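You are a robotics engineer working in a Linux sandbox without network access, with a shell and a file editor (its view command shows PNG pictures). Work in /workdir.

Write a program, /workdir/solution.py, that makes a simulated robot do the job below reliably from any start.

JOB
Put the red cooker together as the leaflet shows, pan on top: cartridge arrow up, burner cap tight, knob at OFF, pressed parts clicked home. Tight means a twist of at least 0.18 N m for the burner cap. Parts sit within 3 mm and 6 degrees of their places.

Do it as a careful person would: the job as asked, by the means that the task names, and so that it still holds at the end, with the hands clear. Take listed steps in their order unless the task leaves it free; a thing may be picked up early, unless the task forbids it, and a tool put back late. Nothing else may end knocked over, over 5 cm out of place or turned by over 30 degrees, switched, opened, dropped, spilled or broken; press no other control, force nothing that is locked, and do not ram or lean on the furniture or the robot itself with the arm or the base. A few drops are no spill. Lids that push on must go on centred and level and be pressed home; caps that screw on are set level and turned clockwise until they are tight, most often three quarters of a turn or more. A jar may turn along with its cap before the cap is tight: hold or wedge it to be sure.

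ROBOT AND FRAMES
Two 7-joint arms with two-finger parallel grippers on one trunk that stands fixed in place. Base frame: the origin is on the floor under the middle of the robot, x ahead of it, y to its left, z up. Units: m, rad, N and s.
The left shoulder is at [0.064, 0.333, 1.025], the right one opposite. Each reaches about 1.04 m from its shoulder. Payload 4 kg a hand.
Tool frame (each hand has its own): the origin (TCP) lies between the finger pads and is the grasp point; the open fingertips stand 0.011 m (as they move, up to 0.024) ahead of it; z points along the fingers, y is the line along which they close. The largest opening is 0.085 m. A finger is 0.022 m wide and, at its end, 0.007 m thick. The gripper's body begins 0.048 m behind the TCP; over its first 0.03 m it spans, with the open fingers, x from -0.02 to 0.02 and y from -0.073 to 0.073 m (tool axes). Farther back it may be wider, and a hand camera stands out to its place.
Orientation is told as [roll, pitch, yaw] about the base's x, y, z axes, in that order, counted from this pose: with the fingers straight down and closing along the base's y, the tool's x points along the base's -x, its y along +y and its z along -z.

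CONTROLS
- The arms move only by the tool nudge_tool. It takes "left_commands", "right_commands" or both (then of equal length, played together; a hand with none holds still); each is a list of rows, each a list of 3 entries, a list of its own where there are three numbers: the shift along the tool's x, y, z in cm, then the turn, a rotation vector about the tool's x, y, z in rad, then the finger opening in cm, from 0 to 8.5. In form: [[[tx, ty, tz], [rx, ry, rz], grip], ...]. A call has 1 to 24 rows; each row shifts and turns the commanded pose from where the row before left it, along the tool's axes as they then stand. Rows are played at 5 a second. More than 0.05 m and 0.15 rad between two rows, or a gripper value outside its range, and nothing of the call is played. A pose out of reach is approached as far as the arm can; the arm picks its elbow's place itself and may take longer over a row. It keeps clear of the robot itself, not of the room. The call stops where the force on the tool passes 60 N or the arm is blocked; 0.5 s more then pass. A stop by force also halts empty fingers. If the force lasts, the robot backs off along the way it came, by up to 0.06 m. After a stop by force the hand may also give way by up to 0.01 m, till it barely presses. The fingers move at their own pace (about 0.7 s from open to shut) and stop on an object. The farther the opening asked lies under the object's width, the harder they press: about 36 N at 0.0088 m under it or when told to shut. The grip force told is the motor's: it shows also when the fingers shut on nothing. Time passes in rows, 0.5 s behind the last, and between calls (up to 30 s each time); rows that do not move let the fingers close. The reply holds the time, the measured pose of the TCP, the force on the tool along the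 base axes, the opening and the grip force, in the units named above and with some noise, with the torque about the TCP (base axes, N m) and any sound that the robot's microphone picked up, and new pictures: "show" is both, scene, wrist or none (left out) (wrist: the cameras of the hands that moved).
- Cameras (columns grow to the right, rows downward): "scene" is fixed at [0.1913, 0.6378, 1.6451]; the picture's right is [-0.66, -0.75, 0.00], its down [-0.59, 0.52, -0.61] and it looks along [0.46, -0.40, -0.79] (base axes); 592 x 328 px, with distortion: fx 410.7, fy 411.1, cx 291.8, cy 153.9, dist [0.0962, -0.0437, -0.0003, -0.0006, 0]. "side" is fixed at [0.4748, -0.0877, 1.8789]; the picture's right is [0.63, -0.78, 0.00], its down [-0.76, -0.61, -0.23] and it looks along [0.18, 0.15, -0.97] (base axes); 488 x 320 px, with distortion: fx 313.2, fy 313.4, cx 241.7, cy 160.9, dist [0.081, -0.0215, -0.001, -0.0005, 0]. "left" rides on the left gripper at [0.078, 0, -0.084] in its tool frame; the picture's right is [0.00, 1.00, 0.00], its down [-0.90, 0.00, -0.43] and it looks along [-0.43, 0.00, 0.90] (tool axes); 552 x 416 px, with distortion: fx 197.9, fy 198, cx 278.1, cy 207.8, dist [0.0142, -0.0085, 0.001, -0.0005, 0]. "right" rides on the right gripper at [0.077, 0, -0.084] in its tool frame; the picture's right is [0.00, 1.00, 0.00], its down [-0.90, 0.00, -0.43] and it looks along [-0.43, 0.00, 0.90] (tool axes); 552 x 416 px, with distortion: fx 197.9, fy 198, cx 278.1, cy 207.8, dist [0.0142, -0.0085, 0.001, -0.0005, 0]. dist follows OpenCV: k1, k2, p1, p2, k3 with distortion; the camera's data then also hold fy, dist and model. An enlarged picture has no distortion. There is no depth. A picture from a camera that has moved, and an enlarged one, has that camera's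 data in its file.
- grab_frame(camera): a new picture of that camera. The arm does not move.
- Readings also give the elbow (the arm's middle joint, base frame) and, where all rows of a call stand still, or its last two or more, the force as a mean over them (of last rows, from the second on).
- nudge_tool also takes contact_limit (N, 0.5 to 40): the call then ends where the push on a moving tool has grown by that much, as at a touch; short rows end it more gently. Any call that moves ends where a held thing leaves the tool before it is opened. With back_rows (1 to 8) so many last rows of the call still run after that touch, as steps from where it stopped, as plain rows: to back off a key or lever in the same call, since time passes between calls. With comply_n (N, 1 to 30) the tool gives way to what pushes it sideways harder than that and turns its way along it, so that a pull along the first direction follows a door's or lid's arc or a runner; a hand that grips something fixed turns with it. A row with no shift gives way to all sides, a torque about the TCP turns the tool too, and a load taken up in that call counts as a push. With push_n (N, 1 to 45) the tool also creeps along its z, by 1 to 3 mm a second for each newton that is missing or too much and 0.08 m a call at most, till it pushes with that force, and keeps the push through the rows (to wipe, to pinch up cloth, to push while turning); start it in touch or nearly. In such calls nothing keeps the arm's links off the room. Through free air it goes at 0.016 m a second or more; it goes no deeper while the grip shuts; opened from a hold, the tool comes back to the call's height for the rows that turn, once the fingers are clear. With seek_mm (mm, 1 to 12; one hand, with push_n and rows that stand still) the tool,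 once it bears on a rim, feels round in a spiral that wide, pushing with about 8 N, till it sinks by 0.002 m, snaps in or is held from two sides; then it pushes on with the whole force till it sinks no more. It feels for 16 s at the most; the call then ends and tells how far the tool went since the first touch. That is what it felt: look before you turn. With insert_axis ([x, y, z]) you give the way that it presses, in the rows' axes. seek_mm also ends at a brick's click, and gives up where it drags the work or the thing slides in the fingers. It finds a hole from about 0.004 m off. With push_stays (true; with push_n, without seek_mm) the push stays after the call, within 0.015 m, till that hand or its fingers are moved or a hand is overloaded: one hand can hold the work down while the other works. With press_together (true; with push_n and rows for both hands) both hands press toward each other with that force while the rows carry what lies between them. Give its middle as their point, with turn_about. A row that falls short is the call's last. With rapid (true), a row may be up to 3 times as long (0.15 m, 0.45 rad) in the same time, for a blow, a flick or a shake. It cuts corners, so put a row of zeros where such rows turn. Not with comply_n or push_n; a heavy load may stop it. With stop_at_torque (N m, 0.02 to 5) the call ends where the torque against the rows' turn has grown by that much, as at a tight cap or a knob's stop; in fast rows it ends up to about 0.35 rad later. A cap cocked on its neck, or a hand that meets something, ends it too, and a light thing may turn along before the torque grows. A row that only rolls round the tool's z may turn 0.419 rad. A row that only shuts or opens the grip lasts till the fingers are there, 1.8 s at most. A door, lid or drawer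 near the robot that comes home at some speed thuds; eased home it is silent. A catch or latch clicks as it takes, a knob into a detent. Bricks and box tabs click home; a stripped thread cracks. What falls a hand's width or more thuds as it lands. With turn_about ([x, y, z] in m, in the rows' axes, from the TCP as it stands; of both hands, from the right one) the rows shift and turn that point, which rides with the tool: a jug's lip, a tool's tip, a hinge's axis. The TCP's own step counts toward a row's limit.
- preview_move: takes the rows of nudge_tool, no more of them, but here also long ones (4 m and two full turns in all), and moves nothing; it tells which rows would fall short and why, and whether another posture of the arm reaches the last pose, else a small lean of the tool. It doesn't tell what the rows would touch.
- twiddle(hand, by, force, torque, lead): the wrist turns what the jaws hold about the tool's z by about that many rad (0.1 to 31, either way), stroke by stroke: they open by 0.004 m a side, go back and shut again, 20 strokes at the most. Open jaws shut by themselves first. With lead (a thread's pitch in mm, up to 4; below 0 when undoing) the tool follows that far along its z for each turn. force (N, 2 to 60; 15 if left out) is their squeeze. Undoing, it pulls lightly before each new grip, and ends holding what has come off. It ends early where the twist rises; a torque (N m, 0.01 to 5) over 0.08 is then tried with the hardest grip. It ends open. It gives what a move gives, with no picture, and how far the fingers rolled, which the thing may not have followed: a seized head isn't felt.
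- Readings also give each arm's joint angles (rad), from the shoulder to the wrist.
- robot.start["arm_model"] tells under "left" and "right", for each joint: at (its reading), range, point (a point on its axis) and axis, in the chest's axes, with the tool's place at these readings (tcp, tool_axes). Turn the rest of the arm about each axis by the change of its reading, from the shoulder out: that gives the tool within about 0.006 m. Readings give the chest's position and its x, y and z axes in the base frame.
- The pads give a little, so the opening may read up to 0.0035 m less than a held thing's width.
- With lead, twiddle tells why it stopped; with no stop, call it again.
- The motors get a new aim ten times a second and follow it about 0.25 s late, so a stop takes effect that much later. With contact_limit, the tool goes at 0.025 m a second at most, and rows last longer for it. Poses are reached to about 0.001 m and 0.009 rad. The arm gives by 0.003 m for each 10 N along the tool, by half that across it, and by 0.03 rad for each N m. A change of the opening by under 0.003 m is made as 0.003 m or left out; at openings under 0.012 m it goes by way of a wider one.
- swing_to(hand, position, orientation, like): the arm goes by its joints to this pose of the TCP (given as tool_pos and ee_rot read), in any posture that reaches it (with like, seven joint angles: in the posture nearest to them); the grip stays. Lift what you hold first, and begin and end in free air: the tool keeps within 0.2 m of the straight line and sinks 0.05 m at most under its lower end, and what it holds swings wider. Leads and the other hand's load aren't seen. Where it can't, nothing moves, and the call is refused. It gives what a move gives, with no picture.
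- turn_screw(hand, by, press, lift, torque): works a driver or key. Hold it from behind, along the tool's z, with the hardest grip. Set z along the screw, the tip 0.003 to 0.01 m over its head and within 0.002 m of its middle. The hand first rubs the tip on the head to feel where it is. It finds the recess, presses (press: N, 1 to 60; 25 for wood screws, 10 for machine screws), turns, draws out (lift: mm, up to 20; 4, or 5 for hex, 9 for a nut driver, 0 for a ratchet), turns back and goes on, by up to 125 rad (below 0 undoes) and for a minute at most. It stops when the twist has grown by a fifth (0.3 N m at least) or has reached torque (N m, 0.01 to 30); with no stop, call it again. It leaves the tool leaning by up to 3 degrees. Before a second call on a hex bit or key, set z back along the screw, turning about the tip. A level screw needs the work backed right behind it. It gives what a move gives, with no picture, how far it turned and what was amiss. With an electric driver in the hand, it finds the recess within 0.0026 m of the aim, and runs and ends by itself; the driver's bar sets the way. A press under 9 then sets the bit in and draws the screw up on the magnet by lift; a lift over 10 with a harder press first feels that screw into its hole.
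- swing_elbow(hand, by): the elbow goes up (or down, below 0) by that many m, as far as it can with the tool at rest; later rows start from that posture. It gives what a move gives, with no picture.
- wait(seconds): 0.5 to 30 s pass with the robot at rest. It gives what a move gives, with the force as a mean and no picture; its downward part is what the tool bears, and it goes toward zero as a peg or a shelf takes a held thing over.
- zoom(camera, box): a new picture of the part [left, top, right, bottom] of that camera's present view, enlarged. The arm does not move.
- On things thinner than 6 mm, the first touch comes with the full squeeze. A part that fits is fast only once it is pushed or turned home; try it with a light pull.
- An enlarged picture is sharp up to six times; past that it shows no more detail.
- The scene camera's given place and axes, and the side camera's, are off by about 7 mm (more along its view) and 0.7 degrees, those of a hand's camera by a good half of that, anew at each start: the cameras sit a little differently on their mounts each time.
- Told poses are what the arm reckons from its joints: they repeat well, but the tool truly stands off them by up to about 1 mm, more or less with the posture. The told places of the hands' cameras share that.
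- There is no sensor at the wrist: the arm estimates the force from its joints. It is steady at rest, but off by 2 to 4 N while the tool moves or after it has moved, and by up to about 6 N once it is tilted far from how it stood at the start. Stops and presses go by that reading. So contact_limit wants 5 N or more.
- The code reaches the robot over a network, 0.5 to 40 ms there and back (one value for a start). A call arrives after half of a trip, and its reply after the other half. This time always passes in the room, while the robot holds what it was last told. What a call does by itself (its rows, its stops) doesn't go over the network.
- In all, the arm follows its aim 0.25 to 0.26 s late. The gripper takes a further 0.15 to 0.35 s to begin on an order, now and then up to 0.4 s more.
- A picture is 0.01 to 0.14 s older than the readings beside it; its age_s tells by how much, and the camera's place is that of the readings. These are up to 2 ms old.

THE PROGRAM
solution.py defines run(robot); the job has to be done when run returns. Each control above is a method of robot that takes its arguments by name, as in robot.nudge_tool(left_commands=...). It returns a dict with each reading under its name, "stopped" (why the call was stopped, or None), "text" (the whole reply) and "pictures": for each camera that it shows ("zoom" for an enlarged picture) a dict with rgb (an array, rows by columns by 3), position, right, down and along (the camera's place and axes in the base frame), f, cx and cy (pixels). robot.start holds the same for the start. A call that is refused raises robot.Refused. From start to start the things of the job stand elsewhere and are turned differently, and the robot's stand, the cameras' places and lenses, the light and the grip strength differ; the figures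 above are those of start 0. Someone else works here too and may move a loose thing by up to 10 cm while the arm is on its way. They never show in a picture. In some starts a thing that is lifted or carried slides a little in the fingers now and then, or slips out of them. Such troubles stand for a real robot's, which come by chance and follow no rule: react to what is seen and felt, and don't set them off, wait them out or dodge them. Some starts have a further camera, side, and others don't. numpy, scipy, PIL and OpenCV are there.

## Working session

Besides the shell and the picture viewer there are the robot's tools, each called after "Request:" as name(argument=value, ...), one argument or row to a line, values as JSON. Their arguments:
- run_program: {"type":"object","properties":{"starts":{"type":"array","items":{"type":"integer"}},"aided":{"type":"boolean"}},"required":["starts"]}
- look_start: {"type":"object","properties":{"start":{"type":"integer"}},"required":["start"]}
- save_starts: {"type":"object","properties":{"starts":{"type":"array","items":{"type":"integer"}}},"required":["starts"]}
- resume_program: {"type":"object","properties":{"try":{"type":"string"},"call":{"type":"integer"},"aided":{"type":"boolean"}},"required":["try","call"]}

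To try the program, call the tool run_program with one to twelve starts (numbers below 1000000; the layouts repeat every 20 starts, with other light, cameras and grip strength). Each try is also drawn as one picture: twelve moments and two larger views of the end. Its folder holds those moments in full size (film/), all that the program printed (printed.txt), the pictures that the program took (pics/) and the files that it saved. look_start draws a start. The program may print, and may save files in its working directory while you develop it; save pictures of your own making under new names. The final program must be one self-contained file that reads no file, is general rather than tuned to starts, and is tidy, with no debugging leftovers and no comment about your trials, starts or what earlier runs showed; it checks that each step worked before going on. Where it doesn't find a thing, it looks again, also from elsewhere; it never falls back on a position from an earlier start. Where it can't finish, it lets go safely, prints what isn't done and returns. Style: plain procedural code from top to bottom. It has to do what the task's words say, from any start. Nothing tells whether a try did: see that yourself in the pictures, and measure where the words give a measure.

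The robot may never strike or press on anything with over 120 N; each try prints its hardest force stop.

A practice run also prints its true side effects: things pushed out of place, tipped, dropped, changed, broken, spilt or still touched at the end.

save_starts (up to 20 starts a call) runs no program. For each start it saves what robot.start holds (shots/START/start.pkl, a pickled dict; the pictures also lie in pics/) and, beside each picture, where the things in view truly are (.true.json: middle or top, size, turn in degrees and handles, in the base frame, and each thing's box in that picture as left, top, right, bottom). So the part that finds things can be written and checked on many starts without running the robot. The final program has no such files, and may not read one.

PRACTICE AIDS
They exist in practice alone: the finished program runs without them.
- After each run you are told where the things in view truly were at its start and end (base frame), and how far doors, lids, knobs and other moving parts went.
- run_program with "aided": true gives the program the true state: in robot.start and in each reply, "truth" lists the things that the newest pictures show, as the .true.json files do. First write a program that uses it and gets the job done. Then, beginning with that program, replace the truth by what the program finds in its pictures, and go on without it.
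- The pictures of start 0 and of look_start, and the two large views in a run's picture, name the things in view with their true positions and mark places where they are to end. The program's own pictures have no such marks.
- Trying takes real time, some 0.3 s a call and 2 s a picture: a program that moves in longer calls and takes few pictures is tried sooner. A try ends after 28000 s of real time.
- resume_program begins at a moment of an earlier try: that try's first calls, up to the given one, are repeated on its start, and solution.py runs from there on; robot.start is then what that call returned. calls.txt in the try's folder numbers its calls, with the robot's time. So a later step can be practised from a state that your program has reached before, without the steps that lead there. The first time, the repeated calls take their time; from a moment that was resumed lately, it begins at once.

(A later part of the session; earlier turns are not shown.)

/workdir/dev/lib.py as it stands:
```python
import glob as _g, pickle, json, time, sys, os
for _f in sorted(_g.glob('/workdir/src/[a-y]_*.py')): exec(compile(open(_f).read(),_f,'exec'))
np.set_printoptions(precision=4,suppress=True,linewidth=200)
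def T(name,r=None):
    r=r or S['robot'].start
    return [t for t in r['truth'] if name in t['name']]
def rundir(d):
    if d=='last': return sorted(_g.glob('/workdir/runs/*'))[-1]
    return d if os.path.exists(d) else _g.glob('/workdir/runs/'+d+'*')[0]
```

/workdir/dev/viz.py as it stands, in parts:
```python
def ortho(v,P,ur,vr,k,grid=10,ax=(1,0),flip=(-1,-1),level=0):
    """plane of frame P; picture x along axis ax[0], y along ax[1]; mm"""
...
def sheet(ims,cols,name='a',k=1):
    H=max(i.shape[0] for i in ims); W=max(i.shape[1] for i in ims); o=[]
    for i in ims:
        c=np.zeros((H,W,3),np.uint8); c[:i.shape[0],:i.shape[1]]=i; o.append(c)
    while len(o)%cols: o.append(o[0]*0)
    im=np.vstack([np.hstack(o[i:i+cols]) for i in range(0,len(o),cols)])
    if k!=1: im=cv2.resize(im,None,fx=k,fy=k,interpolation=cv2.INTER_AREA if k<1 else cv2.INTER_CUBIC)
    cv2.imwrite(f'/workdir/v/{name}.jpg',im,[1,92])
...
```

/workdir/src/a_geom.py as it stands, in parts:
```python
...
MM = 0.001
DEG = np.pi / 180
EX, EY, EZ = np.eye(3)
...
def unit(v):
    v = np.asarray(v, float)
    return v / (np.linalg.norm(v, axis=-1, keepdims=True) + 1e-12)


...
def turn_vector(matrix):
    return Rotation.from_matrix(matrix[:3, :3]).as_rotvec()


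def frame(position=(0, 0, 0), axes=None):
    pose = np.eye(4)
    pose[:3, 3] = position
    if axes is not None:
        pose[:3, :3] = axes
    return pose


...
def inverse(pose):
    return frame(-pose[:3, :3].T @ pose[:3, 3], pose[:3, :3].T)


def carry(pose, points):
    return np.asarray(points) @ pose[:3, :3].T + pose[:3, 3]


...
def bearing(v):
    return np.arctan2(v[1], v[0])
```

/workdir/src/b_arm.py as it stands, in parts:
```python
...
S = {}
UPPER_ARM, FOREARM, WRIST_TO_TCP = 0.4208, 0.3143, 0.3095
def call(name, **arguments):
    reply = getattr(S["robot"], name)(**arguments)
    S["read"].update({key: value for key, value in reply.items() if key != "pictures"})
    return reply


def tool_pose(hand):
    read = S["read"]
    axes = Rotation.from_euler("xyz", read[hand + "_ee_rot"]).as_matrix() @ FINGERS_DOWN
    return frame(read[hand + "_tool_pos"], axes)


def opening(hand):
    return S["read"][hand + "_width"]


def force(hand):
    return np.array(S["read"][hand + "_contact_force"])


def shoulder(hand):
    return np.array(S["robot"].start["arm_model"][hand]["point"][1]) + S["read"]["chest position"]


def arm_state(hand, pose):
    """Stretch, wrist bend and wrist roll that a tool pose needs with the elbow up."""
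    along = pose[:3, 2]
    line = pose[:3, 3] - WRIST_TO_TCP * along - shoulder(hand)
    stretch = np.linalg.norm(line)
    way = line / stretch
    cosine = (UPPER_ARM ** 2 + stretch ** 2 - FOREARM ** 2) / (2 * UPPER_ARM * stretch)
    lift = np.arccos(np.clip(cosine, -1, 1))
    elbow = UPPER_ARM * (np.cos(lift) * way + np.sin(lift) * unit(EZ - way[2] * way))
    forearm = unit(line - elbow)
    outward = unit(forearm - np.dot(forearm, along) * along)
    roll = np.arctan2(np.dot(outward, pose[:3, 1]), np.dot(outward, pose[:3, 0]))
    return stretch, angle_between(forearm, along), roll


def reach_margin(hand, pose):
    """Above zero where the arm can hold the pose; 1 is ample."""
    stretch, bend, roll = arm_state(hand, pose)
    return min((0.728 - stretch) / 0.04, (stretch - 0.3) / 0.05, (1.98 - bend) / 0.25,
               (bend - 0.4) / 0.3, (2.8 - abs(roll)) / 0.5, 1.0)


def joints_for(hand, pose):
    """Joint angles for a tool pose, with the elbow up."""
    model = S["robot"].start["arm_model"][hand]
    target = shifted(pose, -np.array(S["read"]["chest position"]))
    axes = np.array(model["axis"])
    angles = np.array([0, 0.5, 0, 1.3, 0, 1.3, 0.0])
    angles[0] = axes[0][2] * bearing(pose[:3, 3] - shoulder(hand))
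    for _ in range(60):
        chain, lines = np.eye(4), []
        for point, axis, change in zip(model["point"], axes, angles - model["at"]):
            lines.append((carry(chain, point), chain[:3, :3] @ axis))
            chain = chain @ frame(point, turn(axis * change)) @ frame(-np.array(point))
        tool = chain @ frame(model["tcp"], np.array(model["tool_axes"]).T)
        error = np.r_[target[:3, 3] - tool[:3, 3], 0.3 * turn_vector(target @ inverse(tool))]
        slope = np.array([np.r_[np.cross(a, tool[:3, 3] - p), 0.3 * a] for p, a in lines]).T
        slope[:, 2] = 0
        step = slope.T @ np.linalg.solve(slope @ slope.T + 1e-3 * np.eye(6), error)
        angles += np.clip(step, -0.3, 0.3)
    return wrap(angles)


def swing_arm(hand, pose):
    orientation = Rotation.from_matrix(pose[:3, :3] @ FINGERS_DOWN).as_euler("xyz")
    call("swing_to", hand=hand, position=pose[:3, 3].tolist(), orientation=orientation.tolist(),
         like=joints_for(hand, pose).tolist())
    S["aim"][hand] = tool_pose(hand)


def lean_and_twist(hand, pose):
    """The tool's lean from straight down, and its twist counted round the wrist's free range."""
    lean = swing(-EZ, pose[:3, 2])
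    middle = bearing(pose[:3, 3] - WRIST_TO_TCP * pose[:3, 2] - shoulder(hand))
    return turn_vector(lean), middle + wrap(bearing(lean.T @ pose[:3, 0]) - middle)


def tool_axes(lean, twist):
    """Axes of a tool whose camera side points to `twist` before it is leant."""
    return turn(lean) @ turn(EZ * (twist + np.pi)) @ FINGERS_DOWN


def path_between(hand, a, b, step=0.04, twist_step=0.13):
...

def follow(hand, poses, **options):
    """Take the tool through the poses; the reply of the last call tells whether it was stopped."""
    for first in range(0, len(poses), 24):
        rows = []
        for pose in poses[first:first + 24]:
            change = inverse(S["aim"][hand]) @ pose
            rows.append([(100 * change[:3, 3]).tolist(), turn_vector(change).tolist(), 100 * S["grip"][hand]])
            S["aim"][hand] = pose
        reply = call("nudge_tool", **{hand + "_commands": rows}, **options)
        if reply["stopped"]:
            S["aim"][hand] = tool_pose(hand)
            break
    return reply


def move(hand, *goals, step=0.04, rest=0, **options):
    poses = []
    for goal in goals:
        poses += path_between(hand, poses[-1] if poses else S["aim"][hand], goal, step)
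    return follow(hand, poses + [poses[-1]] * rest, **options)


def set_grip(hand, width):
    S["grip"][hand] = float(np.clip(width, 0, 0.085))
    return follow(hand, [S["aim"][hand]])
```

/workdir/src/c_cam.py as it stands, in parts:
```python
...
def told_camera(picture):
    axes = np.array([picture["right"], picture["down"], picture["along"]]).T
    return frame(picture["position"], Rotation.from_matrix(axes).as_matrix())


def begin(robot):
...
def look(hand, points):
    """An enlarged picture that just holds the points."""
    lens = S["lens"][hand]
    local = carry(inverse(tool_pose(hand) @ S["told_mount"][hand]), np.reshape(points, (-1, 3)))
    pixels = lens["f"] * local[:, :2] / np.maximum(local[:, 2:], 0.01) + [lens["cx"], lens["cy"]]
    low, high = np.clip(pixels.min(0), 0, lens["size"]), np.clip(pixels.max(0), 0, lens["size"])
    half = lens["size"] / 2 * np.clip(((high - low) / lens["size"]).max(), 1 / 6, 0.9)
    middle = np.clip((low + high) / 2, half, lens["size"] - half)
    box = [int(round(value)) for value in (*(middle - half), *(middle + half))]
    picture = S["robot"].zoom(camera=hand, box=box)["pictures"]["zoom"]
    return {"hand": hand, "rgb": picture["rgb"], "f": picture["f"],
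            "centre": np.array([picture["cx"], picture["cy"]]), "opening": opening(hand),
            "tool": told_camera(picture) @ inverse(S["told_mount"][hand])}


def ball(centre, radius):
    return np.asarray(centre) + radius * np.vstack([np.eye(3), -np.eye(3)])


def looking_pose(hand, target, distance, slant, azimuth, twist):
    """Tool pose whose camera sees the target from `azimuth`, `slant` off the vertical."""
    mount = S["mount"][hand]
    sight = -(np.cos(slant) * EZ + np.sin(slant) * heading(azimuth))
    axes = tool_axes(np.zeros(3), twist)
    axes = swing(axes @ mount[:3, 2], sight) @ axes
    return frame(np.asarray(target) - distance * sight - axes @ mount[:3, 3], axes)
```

View /workdir/v/a.jpg

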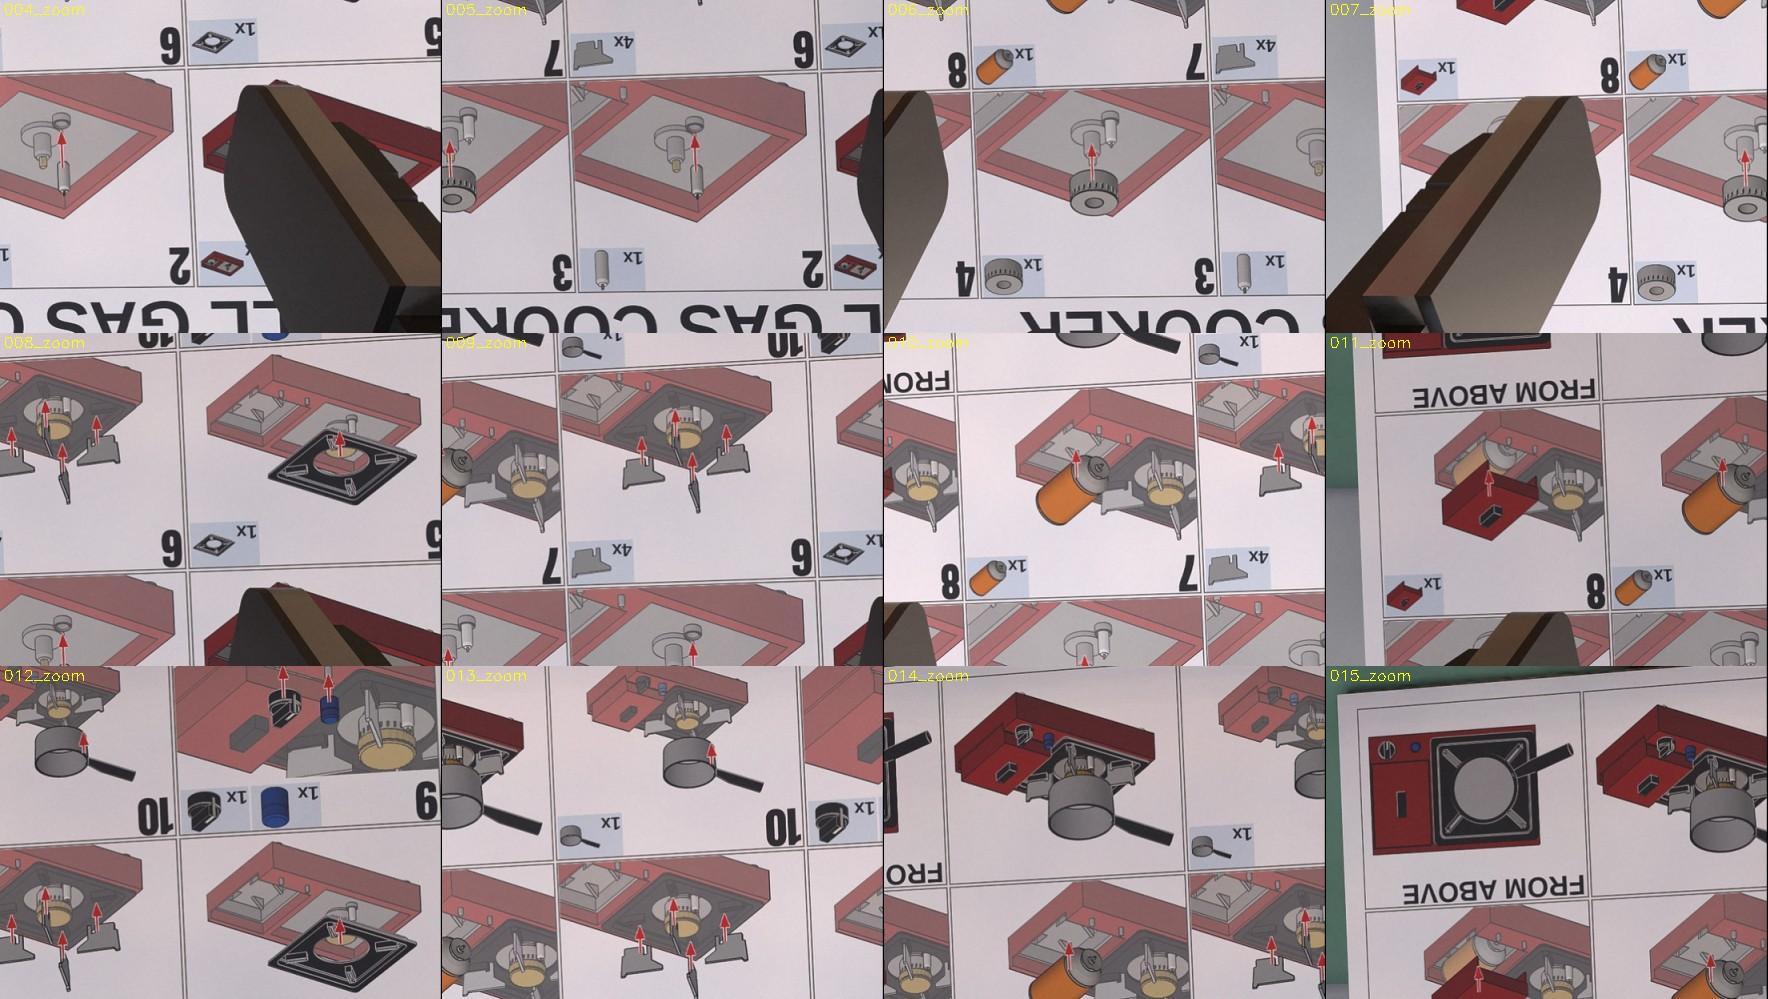

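```bash
cd /workdir; python3 - <<'E'
import cv2,numpy as np
im=cv2.imread('runs/005_start0/pics/015_zoom.png'); print(im.shape)
c=im[20:250,20:330]; c=cv2.resize(c,None,fx=4,fy=4,interpolation=cv2.INTER_CUBIC); cv2.imwrite('v/b.png',c)
E
cat > solution.py <<'E'
exec(open('/workdir/dev/lib.py').read())
def run(robot):
    begin(robot); V=[]
    for h,y in(('right',-0.3),('left',0.35)):
        swing_arm(h,frame([0.5,y,1.08],tool_axes(np.zeros(3),0)))
    def snap(h,pts,tag,**k):
        v=look(h,pts); v['tag']=tag; v['tool']=tool_pose(h); v.update(k); V.append(v)
    c=np.array([0.55,0.2,0.95])
    move('left',frame(c,tool_axes(np.zeros(3),0)),rest=2)
    P=looking_pose('right',c+[0,0,0.09],0.36,80*DEG,-90*DEG,-90*DEG); print(reach_margin('right',P),P[:3,3])
    move('right',P,rest=2)
    for tw,w in((0,0.085),(90,0.085),(90,0.04),(90,0.012),(-90,0.012),(0,0.012),(45,0.012)):
        set_grip('left',w)
        move('left',frame(c,tool_axes(np.zeros(3),tw*DEG)),rest=3)
        snap('right',ball(c+[0,0,0.1],0.16),'big',other=tool_pose('left'),w=opening('left'))
        snap('right',ball(c+[0,0,0.03],0.07),'small',other=tool_pose('left'),w=opening('left'))
    move('right',frame([0.5,-0.3,1.08],tool_axes(np.zeros(3),0)))
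    for tw in (90,-90):
      move('left',frame([0.7,0.33,0.88],tool_axes(np.zeros(3),tw*DEG)),rest=2)
      for x in (0.76,0.77,0.78,0.785,0.79,0.795,0.80):
        P=frame([x,0.33,0.86],tool_axes(np.zeros(3),tw*DEG)); t=S['read']['t']
        r=move('left',P,rest=2); print(x,tool_pose('left')[:3,3],turn_vector(tool_pose('left')@inverse(P)),np.round(S['read']['left_joint angles'],2),force('left'),round(S['read']['t']-t,1),r['stopped'],np.round(arm_state('left',P),3))
      S['aim']['left']=tool_pose('left')
    pickle.dump((V,{k:S[k] for k in('mount','told_mount','lens')}),open('views.pkl','wb'))
E
```

```text
(417, 552, 3)
```

Request:
run_program(
  starts=[3],
)

```text
start 3: the program ran to its end; ended at 81 s after 51 calls; force stops 0; side effects: none; picture: runs/008_start3/film.png
truly, at the start (base frame, m): red cooker case middle [0.685, 0.075, 0.794], turned -90.0 degrees; burner drum middle [0.531, 0.528, 0.765], turned -173.0 degrees; square drip plate middle [0.725, 0.481, 0.759], turned 102.0 degrees; pan prong middle [0.815, 0.286, 0.777], turned -90.0 degrees; pan prong middle [0.77, 0.286, 0.777], turned -90.0 degrees; pan prong middle [0.725, 0.286, 0.777], turned -90.0 degrees; pan prong middle [0.68, 0.286, 0.777], turned -90.0 degrees; short orange cartridge middle [0.599, -0.183, 0.786], turned 180.0 degrees; cartridge hood middle [0.76, -0.165, 0.783], turned 90.0 degrees; little custard pan middle [0.716, -0.31, 0.801], turned 180.0 degrees; spark pin middle [0.634, 0.341, 0.758], turned -149.0 degrees; burner cap middle [0.551, 0.409, 0.76], turned 11.0 degrees; pointer knob middle [0.56, 0.34, 0.766], turned -40.0 degrees; lever grip middle [0.505, 0.304, 0.749], turned -66.0 degrees; cooker board middle [0.685, 0.08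, 0.763], turned -90.0 degrees
truly, at the end (base frame, m): red cooker case middle [0.685, 0.075, 0.794], turned -90.0 degrees; burner drum middle [0.531, 0.528, 0.765], turned -173.0 degrees; square drip plate middle [0.725, 0.481, 0.759], turned 102.0 degrees; pan prong middle [0.815, 0.286, 0.777], turned -90.0 degrees; pan prong middle [0.77, 0.286, 0.777], turned -90.0 degrees; pan prong middle [0.725, 0.286, 0.777], turned -90.0 degrees; pan prong middle [0.68, 0.286, 0.777], turned -90.0 degrees; short orange cartridge middle [0.599, -0.183, 0.786], turned 180.0 degrees; cartridge hood middle [0.76, -0.165, 0.783], turned 90.0 degrees; little custard pan middle [0.716, -0.31, 0.801], turned 180.0 degrees; spark pin middle [0.634, 0.341, 0.758], turned -149.0 degrees; burner cap middle [0.551, 0.409, 0.76], turned 11.0 degrees; pointer knob middle [0.56, 0.34, 0.766], turned -40.0 degrees; lever grip middle [0.505, 0.304, 0.749], turned -66.0 degrees; red tea towel middle [1.017, 0.468, 0.765], its own corners [[0.997, 0.511, 0.741], [1.115, 0.554, 0.745], [1.092, 0.46, 0.76], [0.962, 0.322, 0.743]], 20% lying open; cooker board middle [0.685, 0.08, 0.763], turned -90.0 degrees
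1.0 [ 0.5501 -0.0414  1.1168]
0.76 [0.7613 0.3317 0.862 ] [ 0.     -0.005   0.0068] [ 0.07  1.16  0.34  0.48 -0.31  1.52 -1.49] [0.8 0.5 1.5] 1.4 None [0.716 1.511 1.578]
0.77 [0.771  0.3317 0.8622] [ 0.     -0.005   0.0068] [ 0.05  1.22  0.34  0.35 -0.31  1.59 -1.51] [0.2 1.  1.7] 1.1 None [0.726 1.589 1.578]
0.78 [0.7815 0.3318 0.8623] [ 0.     -0.005   0.0068] [ 0.01  1.33  0.33  0.09 -0.33  1.73 -1.56] [-0.5 -1.1  0.2] 1.2 None [0.736 1.769 1.578]
0.785 [0.784  0.3317 0.8615] [-0.003  -0.012   0.0068] [ 0.    1.34  0.38  0.05 -0.38  1.74 -1.56] [-1.5 -1.5 -0.4] 1.5 None [0.741 1.767 1.578]
0.79 [0.784  0.3317 0.8618] [-0.003  -0.012   0.0068] [ 0.    1.34  0.38  0.05 -0.38  1.74 -1.56] [-1.6 -1.5 -0.4] 0.7 None [0.746 1.766 1.578]
0.795 [0.7867 0.3321 0.8617] [ 0.0031 -0.021   0.0068] [ 0.    1.35  0.38  0.02 -0.37  1.74 -1.57] [-2.5 -2.1 -1. ] 1.5 None [0.751 1.765 1.578]
0.8 [0.7867 0.3321 0.8617] [ 0.0031 -0.021   0.0068] [ 0.    1.35  0.38  0.02 -0.37  1.74 -1.57] [-2.5 -2.1 -1. ] 0.8 None [0.755 1.764 1.578]
0.76 [0.7597 0.3297 0.8598] [-0.005   0.     -0.0038] [-0.02  1.17 -0.09  0.48  0.08  1.5   1.56] [ 1.4 -0.8 -0.1] 1.4 None [ 0.716  1.511 -1.563]
0.77 [0.7697 0.3296 0.8595] [-0.007   0.     -0.0038] [-0.02  1.23 -0.08  0.35  0.07  1.57  1.56] [-0.3 -1.2  0.1] 1.1 None [ 0.726  1.589 -1.563]
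0.78 [0.7789 0.3294 0.8596] [-0.007   0.     -0.0038] [-0.01  1.31 -0.08  0.14  0.07  1.69  1.57] [-1.7 -0.4  0.6] 1.1 None [ 0.736  1.769 -1.563]
0.785 [0.7829 0.3302 0.859 ] [-0.     -0.007  -0.0038] [-0.    1.36 -0.07  0.04  0.07  1.74  1.57] [-1.   0.5  0.1] 1.4 None [ 0.741  1.767 -1.564]
0.79 [0.7829 0.3302 0.8592] [-0.     -0.007  -0.0038] [-0.    1.36 -0.07  0.04  0.07  1.74  1.57] [-0.9  0.5  0.1] 0.8 None [ 0.746  1.766 -1.564]
0.795 [0.785  0.3296 0.859 ] [-0.005  -0.014  -0.0028] [-0.    1.36 -0.08  0.02  0.07  1.74  1.58] [-0.8  0.7  0.1] 1.4 None [ 0.751  1.765 -1.564]
0.8 [0.785  0.3296 0.8591] [-0.005  -0.014  -0.0028] [-0.    1.36 -0.08  0.02  0.07  1.74  1.58] [-0.7  0.6  0. ] 0.7 None [ 0.755  1.764 -1.564]
```

View /workdir/v/b.png

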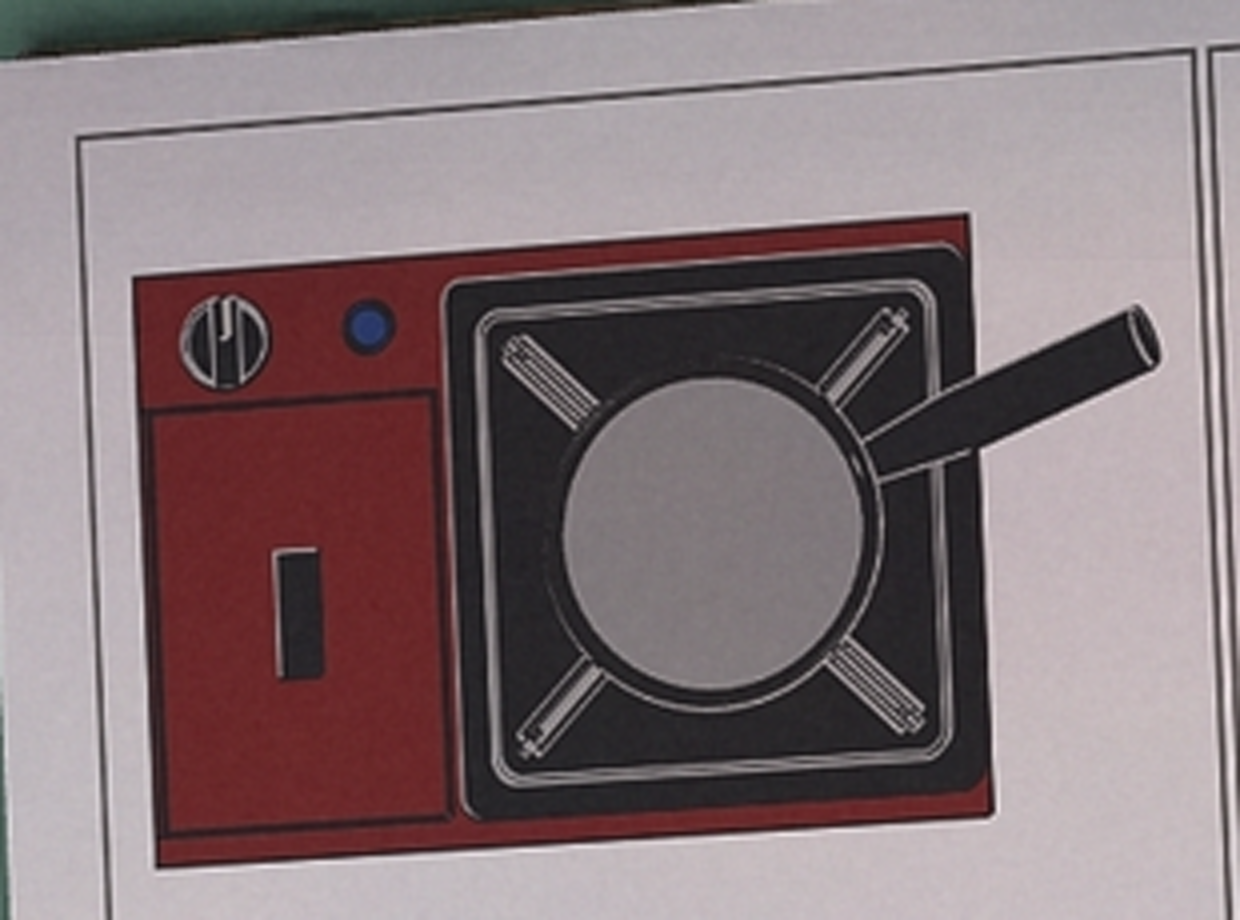

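```bash
cd /workdir; python3 - <<'E'
import cv2,numpy as np
src=np.float32([[133,277],[968,213],[993,814],[158,868]])
dst=np.float32([[-102,-150],[-102,150],[102,150],[102,-150]])
H=cv2.getPerspectiveTransform(src,dst)
def m(*p): return cv2.perspectiveTransform(np.float32([p]),H)[0].round(1)
print('hood',m((152,415),(432,392),(448,815),(168,832)))
print('handle',m((275,550),(317,547),(324,675),(280,678)))
print('knob',m((225,342),(224,296)),'lever',m((369,327)))
print('pan',m((563,533),(864,533),(714,376),(714,690)))
e=m((1146,338),(870,462))
print('handle',e,np.degrees(np.arctan2(e[:,1]-55,e[:,0])))
print('prong ends',m((900,317),(510,345),(527,750),(917,722)))
E
cat > dev/t1.py <<'E'
exec(open('/workdir/dev/lib.py').read())
exec(open('/workdir/dev/viz.py').read())
V,M=pickle.load(open(rundir('008')+'/views.pkl','rb')); S.update(M)
S['mount']=pickle.load(open('/workdir/dev/cal007.pkl','rb'))['mount']
ims=[]
for i in (0,10): ims.append(ortho(V[i],V[i]['other'],(-70,130),(-260,40),2.2,20,ax=(0,2),flip=(1,1)))
for i in (2,6): ims.append(ortho(V[i],V[i]['other'],(-100,100),(-260,40),2.2,20,ax=(1,2),flip=(1,1)))
sheet(ims,4)
ims=[]
for i in (3,5,7): ims.append(ortho(V[i],V[i]['other'],(-80,80),(-80,35),4.5,10,ax=(1,2),flip=(1,1),level=-12 if 0 else 0))
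ims.append(ortho(V[11],V[11]['other'],(-80,80),(-80,35),4.5,10,ax=(0,2),flip=(1,1)))
sheet(ims,2,'b')
E
python3 dev/t1.py
```

```text
hood [[ -54.  -145.2]
 [ -54.8  -43.5]
 [  90.3  -44.1]
 [  89.8 -145.8]]
handle [[  -4.6 -102.6]
 [  -4.6  -87.4]
 [  39.5  -86.8]
 [  39.5 -102.8]]
knob [[ -77.3 -117.6]
 [ -93.1 -117.2]] lever [[-78.7 -65.2]]
pan [[ -3.4   1.4]
 [  3.8 108.6]
 [-53.2  57.7]
 [ 53.6  53. ]]
handle [[-55.3 210.7]
 [-20.1 111.7]] [109.55352 109.51928]
prong ends [[-68.5 124.5]
 [-68.9 -14.8]
 [ 69.8 -14.8]
 [ 69.1 124.5]]
```

View /workdir/v/a.jpg

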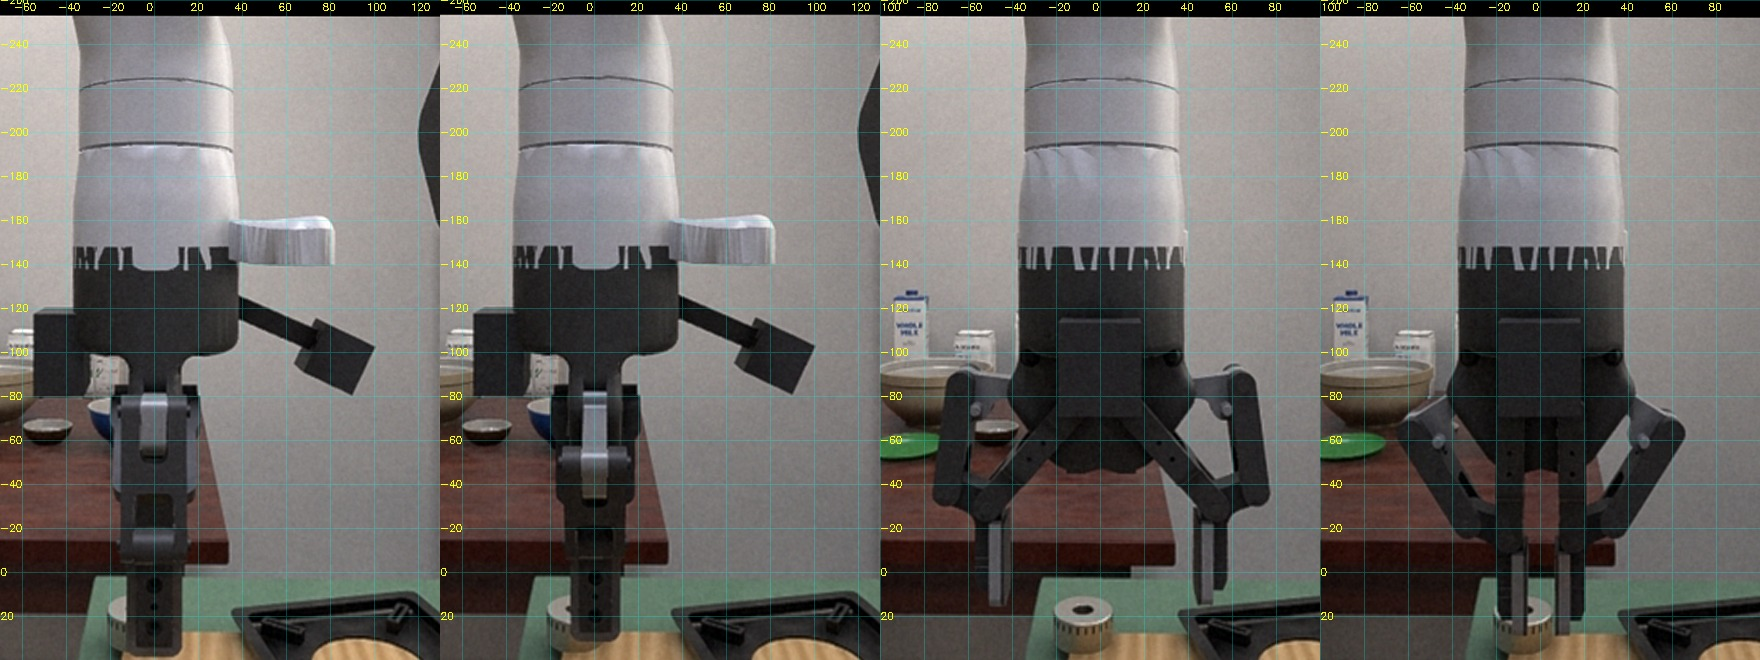

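View /workdir/v/b.jpg

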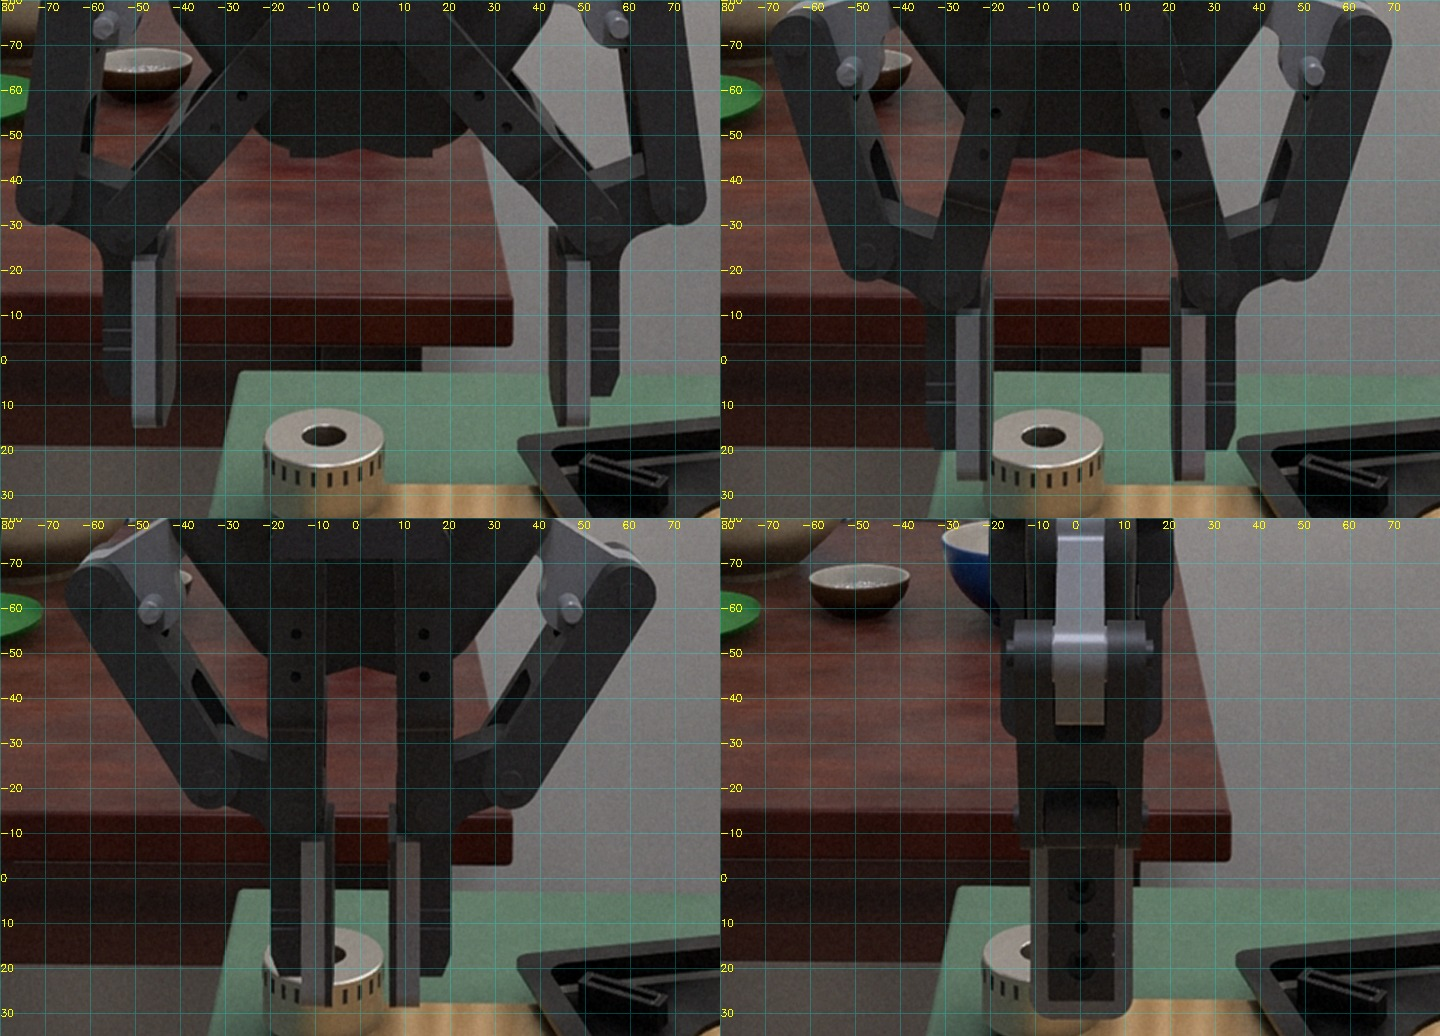

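```bash
cd /workdir
python3 - <<'E'
import re
s=open('src/b_arm.py').read()
a=s.index('def arm_state'); b=s.index('def joints_for')
s=s[:a]+'''def reach_margin(hand, poses):
    """Above zero where the arm, elbow up, can hold a tool pose; 1 is ample."""
    along = poses[..., :3, 2]
    line = poses[..., :3, 3] - WRIST_TO_TCP * along - shoulder(hand)
    stretch, way = np.linalg.norm(line, axis=-1), unit(line)
    cosine = (UPPER_ARM ** 2 + stretch ** 2 - FOREARM ** 2) / (2 * UPPER_ARM * stretch)
    lift = np.arccos(np.clip(cosine, -1, 1))[..., None]
    elbow = UPPER_ARM * (np.cos(lift) * way + np.sin(lift) * unit(EZ - way[..., 2:] * way))
    x, y, z = np.moveaxis(np.einsum("...i,...ij->...j", unit(line - elbow), poses[..., :3, :3]), -1, 0)
    bend, roll = np.arctan2(np.hypot(x, y), z), np.arctan2(y, x)
    return np.min([(0.734 - stretch) / 0.04, (stretch - 0.3) / 0.05, (1.98 - bend) / 0.25,
                   (bend - 0.4) / 0.3, (2.75 - abs(roll)) / 0.5], axis=0).clip(max=1)


'''+s[b:]
s=s.replace('''    S["aim"][hand] = tool_pose(hand)


def lean''','''

def lean''')
a=s.index('def follow')
s=s[:a]+'''def play(hand, steps, **options):
    """Play steps, each a pose in the axes of the one before, until they end or the arm is stopped."""
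    rows = [[(100 * step[:3, 3]).tolist(), turn_vector(step).tolist(), 100 * S["grip"][hand]] for step in steps]
    for first in range(0, len(rows), 24):
        reply = call("nudge_tool", **{hand + "_commands": rows[first:first + 24]}, **options)
        if reply["stopped"]:
            break
    return reply


def move(hand, *goals, step=0.04, rest=1, **options):
    poses = [tool_pose(hand)]
    for goal in goals:
        poses += path_between(hand, poses[-1], goal, step)
    return play(hand, [inverse(a) @ b for a, b in zip(poses, poses[1:])] + [STILL] * rest, **options)


def set_grip(hand, width):
    S["grip"][hand] = float(np.clip(width, 0, 0.085))
    return play(hand, [STILL])
'''
open('src/b_arm.py','w').write(s)
s=open('src/a_geom.py').read()
s=s.replace('HANDS =','STILL = np.eye(4)\nHANDS =')
open('src/a_geom.py','w').write(s)
s=open('src/c_cam.py').read()
s=s.replace(' aim={},','').replace('        S["aim"][hand] = tool_pose(hand)\n','').replace('told_camera(picture) @ inverse(S["told_mount"][hand])}','tool_pose(hand)}')
open('src/c_cam.py','w').write(s)
E
cat > solution.py <<'E'
exec(open('/workdir/dev/lib.py').read())
def run(robot):
    begin(robot); V=[]; t0=time.time()
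    TR=[json.load(open(f)) for f in _g.glob('/workdir/shots/*/pics/000_scene.true.json')]
    truth={}
    def snap(h,pts,tag,**k):
        v=look(h,pts); v['tag']=tag; v.update(k); V.append(v)
    def note(h):
        r=robot.grab_frame(camera=h)
        for t in r['truth']:
            truth[t['name']+(str(round(t['centre'][0],2)) if 'prong' in t['name'] else '')]=t
    def go(h,P):
        A=tool_pose(h); hi=max(A[2,3],P[2,3],0.93)
        move(h,frame([*A[:2,3],hi],A[:3,:3]),frame([*P[:2,3],hi],P[:3,:3]),P,rest=1)
        a=tool_pose(h); play(h,[STILL]); d=inverse(a)@tool_pose(h); e=inverse(P)@a
        print('go',round(reach_margin(h,P),2),np.round(e[:3,3]*1e3,1),np.round(turn_vector(e)*1e3,0),'drift',np.round(d[:3,3]*1e3,1),np.round(turn_vector(d)*1e3,1))
    for h,y in(('right',-0.3),('left',0.45)):
        swing_arm(h,frame([0.5,y,1.08],tool_axes(np.zeros(3),0)))
    for h,y in(('right',-0.28),('left',0.48),('left',0.1)):
        go(h,looking_pose(h,[0.6,y,0.75],0.41,10*DEG,0,0)); note(h)
        snap(h,ball([0.69,y,0.75],0.3),'all',y=y)
        for x in (0.575,0.8):
            for dy in (-0.12,0.12):
                snap(h,np.array([x,y+dy,0.755])+np.array([[.13,.14,0],[.13,-.14,0],[-.13,.14,0],[-.13,-.14,0]]),'tile',y=y)
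        if y!=0.1:
            for s in (1,-1): snap(h,carry(tool_pose(h),ball([8*MM,s*46*MM,-8*MM],0.026)),'pad')
    c=np.array(truth['red cooker case']['centre'])
    for h,vs in (('left',[(10,180,0),(35,135,120),(30,-135,-120)]),('right',[(15,-135,40),(35,180,150),(35,-90,-90)])):
        for sl,az,tw in vs:
            go(h,looking_pose(h,c+[0,0.03 if h=='left' else -0.04,0],0.27,sl*DEG,az*DEG,tw*DEG))
            snap(h,ball(c,0.17),'case'); 
            for s in (1,-1): snap(h,carry(tool_pose(h),ball([8*MM,s*46*MM,-8*MM],0.026)),'pad')
        go(h,frame([0.5,0.45 if h=='left' else -0.35,1.05],tool_axes(np.zeros(3),0)))
    for key,rad in (('pin',.05),('lever',.045),('knob',.05),('cap',.06),('drum',.06),('plate',.14),('prong',.08),('cartridge',.1),('hood',.11),('custard',.14)):
        t=[t for n,t in truth.items() if key in n and not (key=='cartridge' and 'hood' in n)]
        if not t: print('no',key); continue
        c=np.array(t[0]['centre']); h='left' if c[1]>-0.02 else 'right'
        if key=='cartridge': go('left',frame([0.5,0.45,1.05],tool_axes(np.zeros(3),0)))
        b=bearing(c-shoulder(h))
        for sl,az,tw in ((15,150,0),(35,-130,-70)):
            go(h,looking_pose(h,c,0.17+rad*0.8,sl*DEG,b+az*DEG,b+tw*DEG)); snap(h,ball(c,rad),key)
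    pickle.dump((V,{k:S[k] for k in('mount','told_mount','lens')},truth),open('views.pkl','wb'))
    print('\n'*30,time.time()-t0,S['read']['t'])
E
```

```text
(no output)
```

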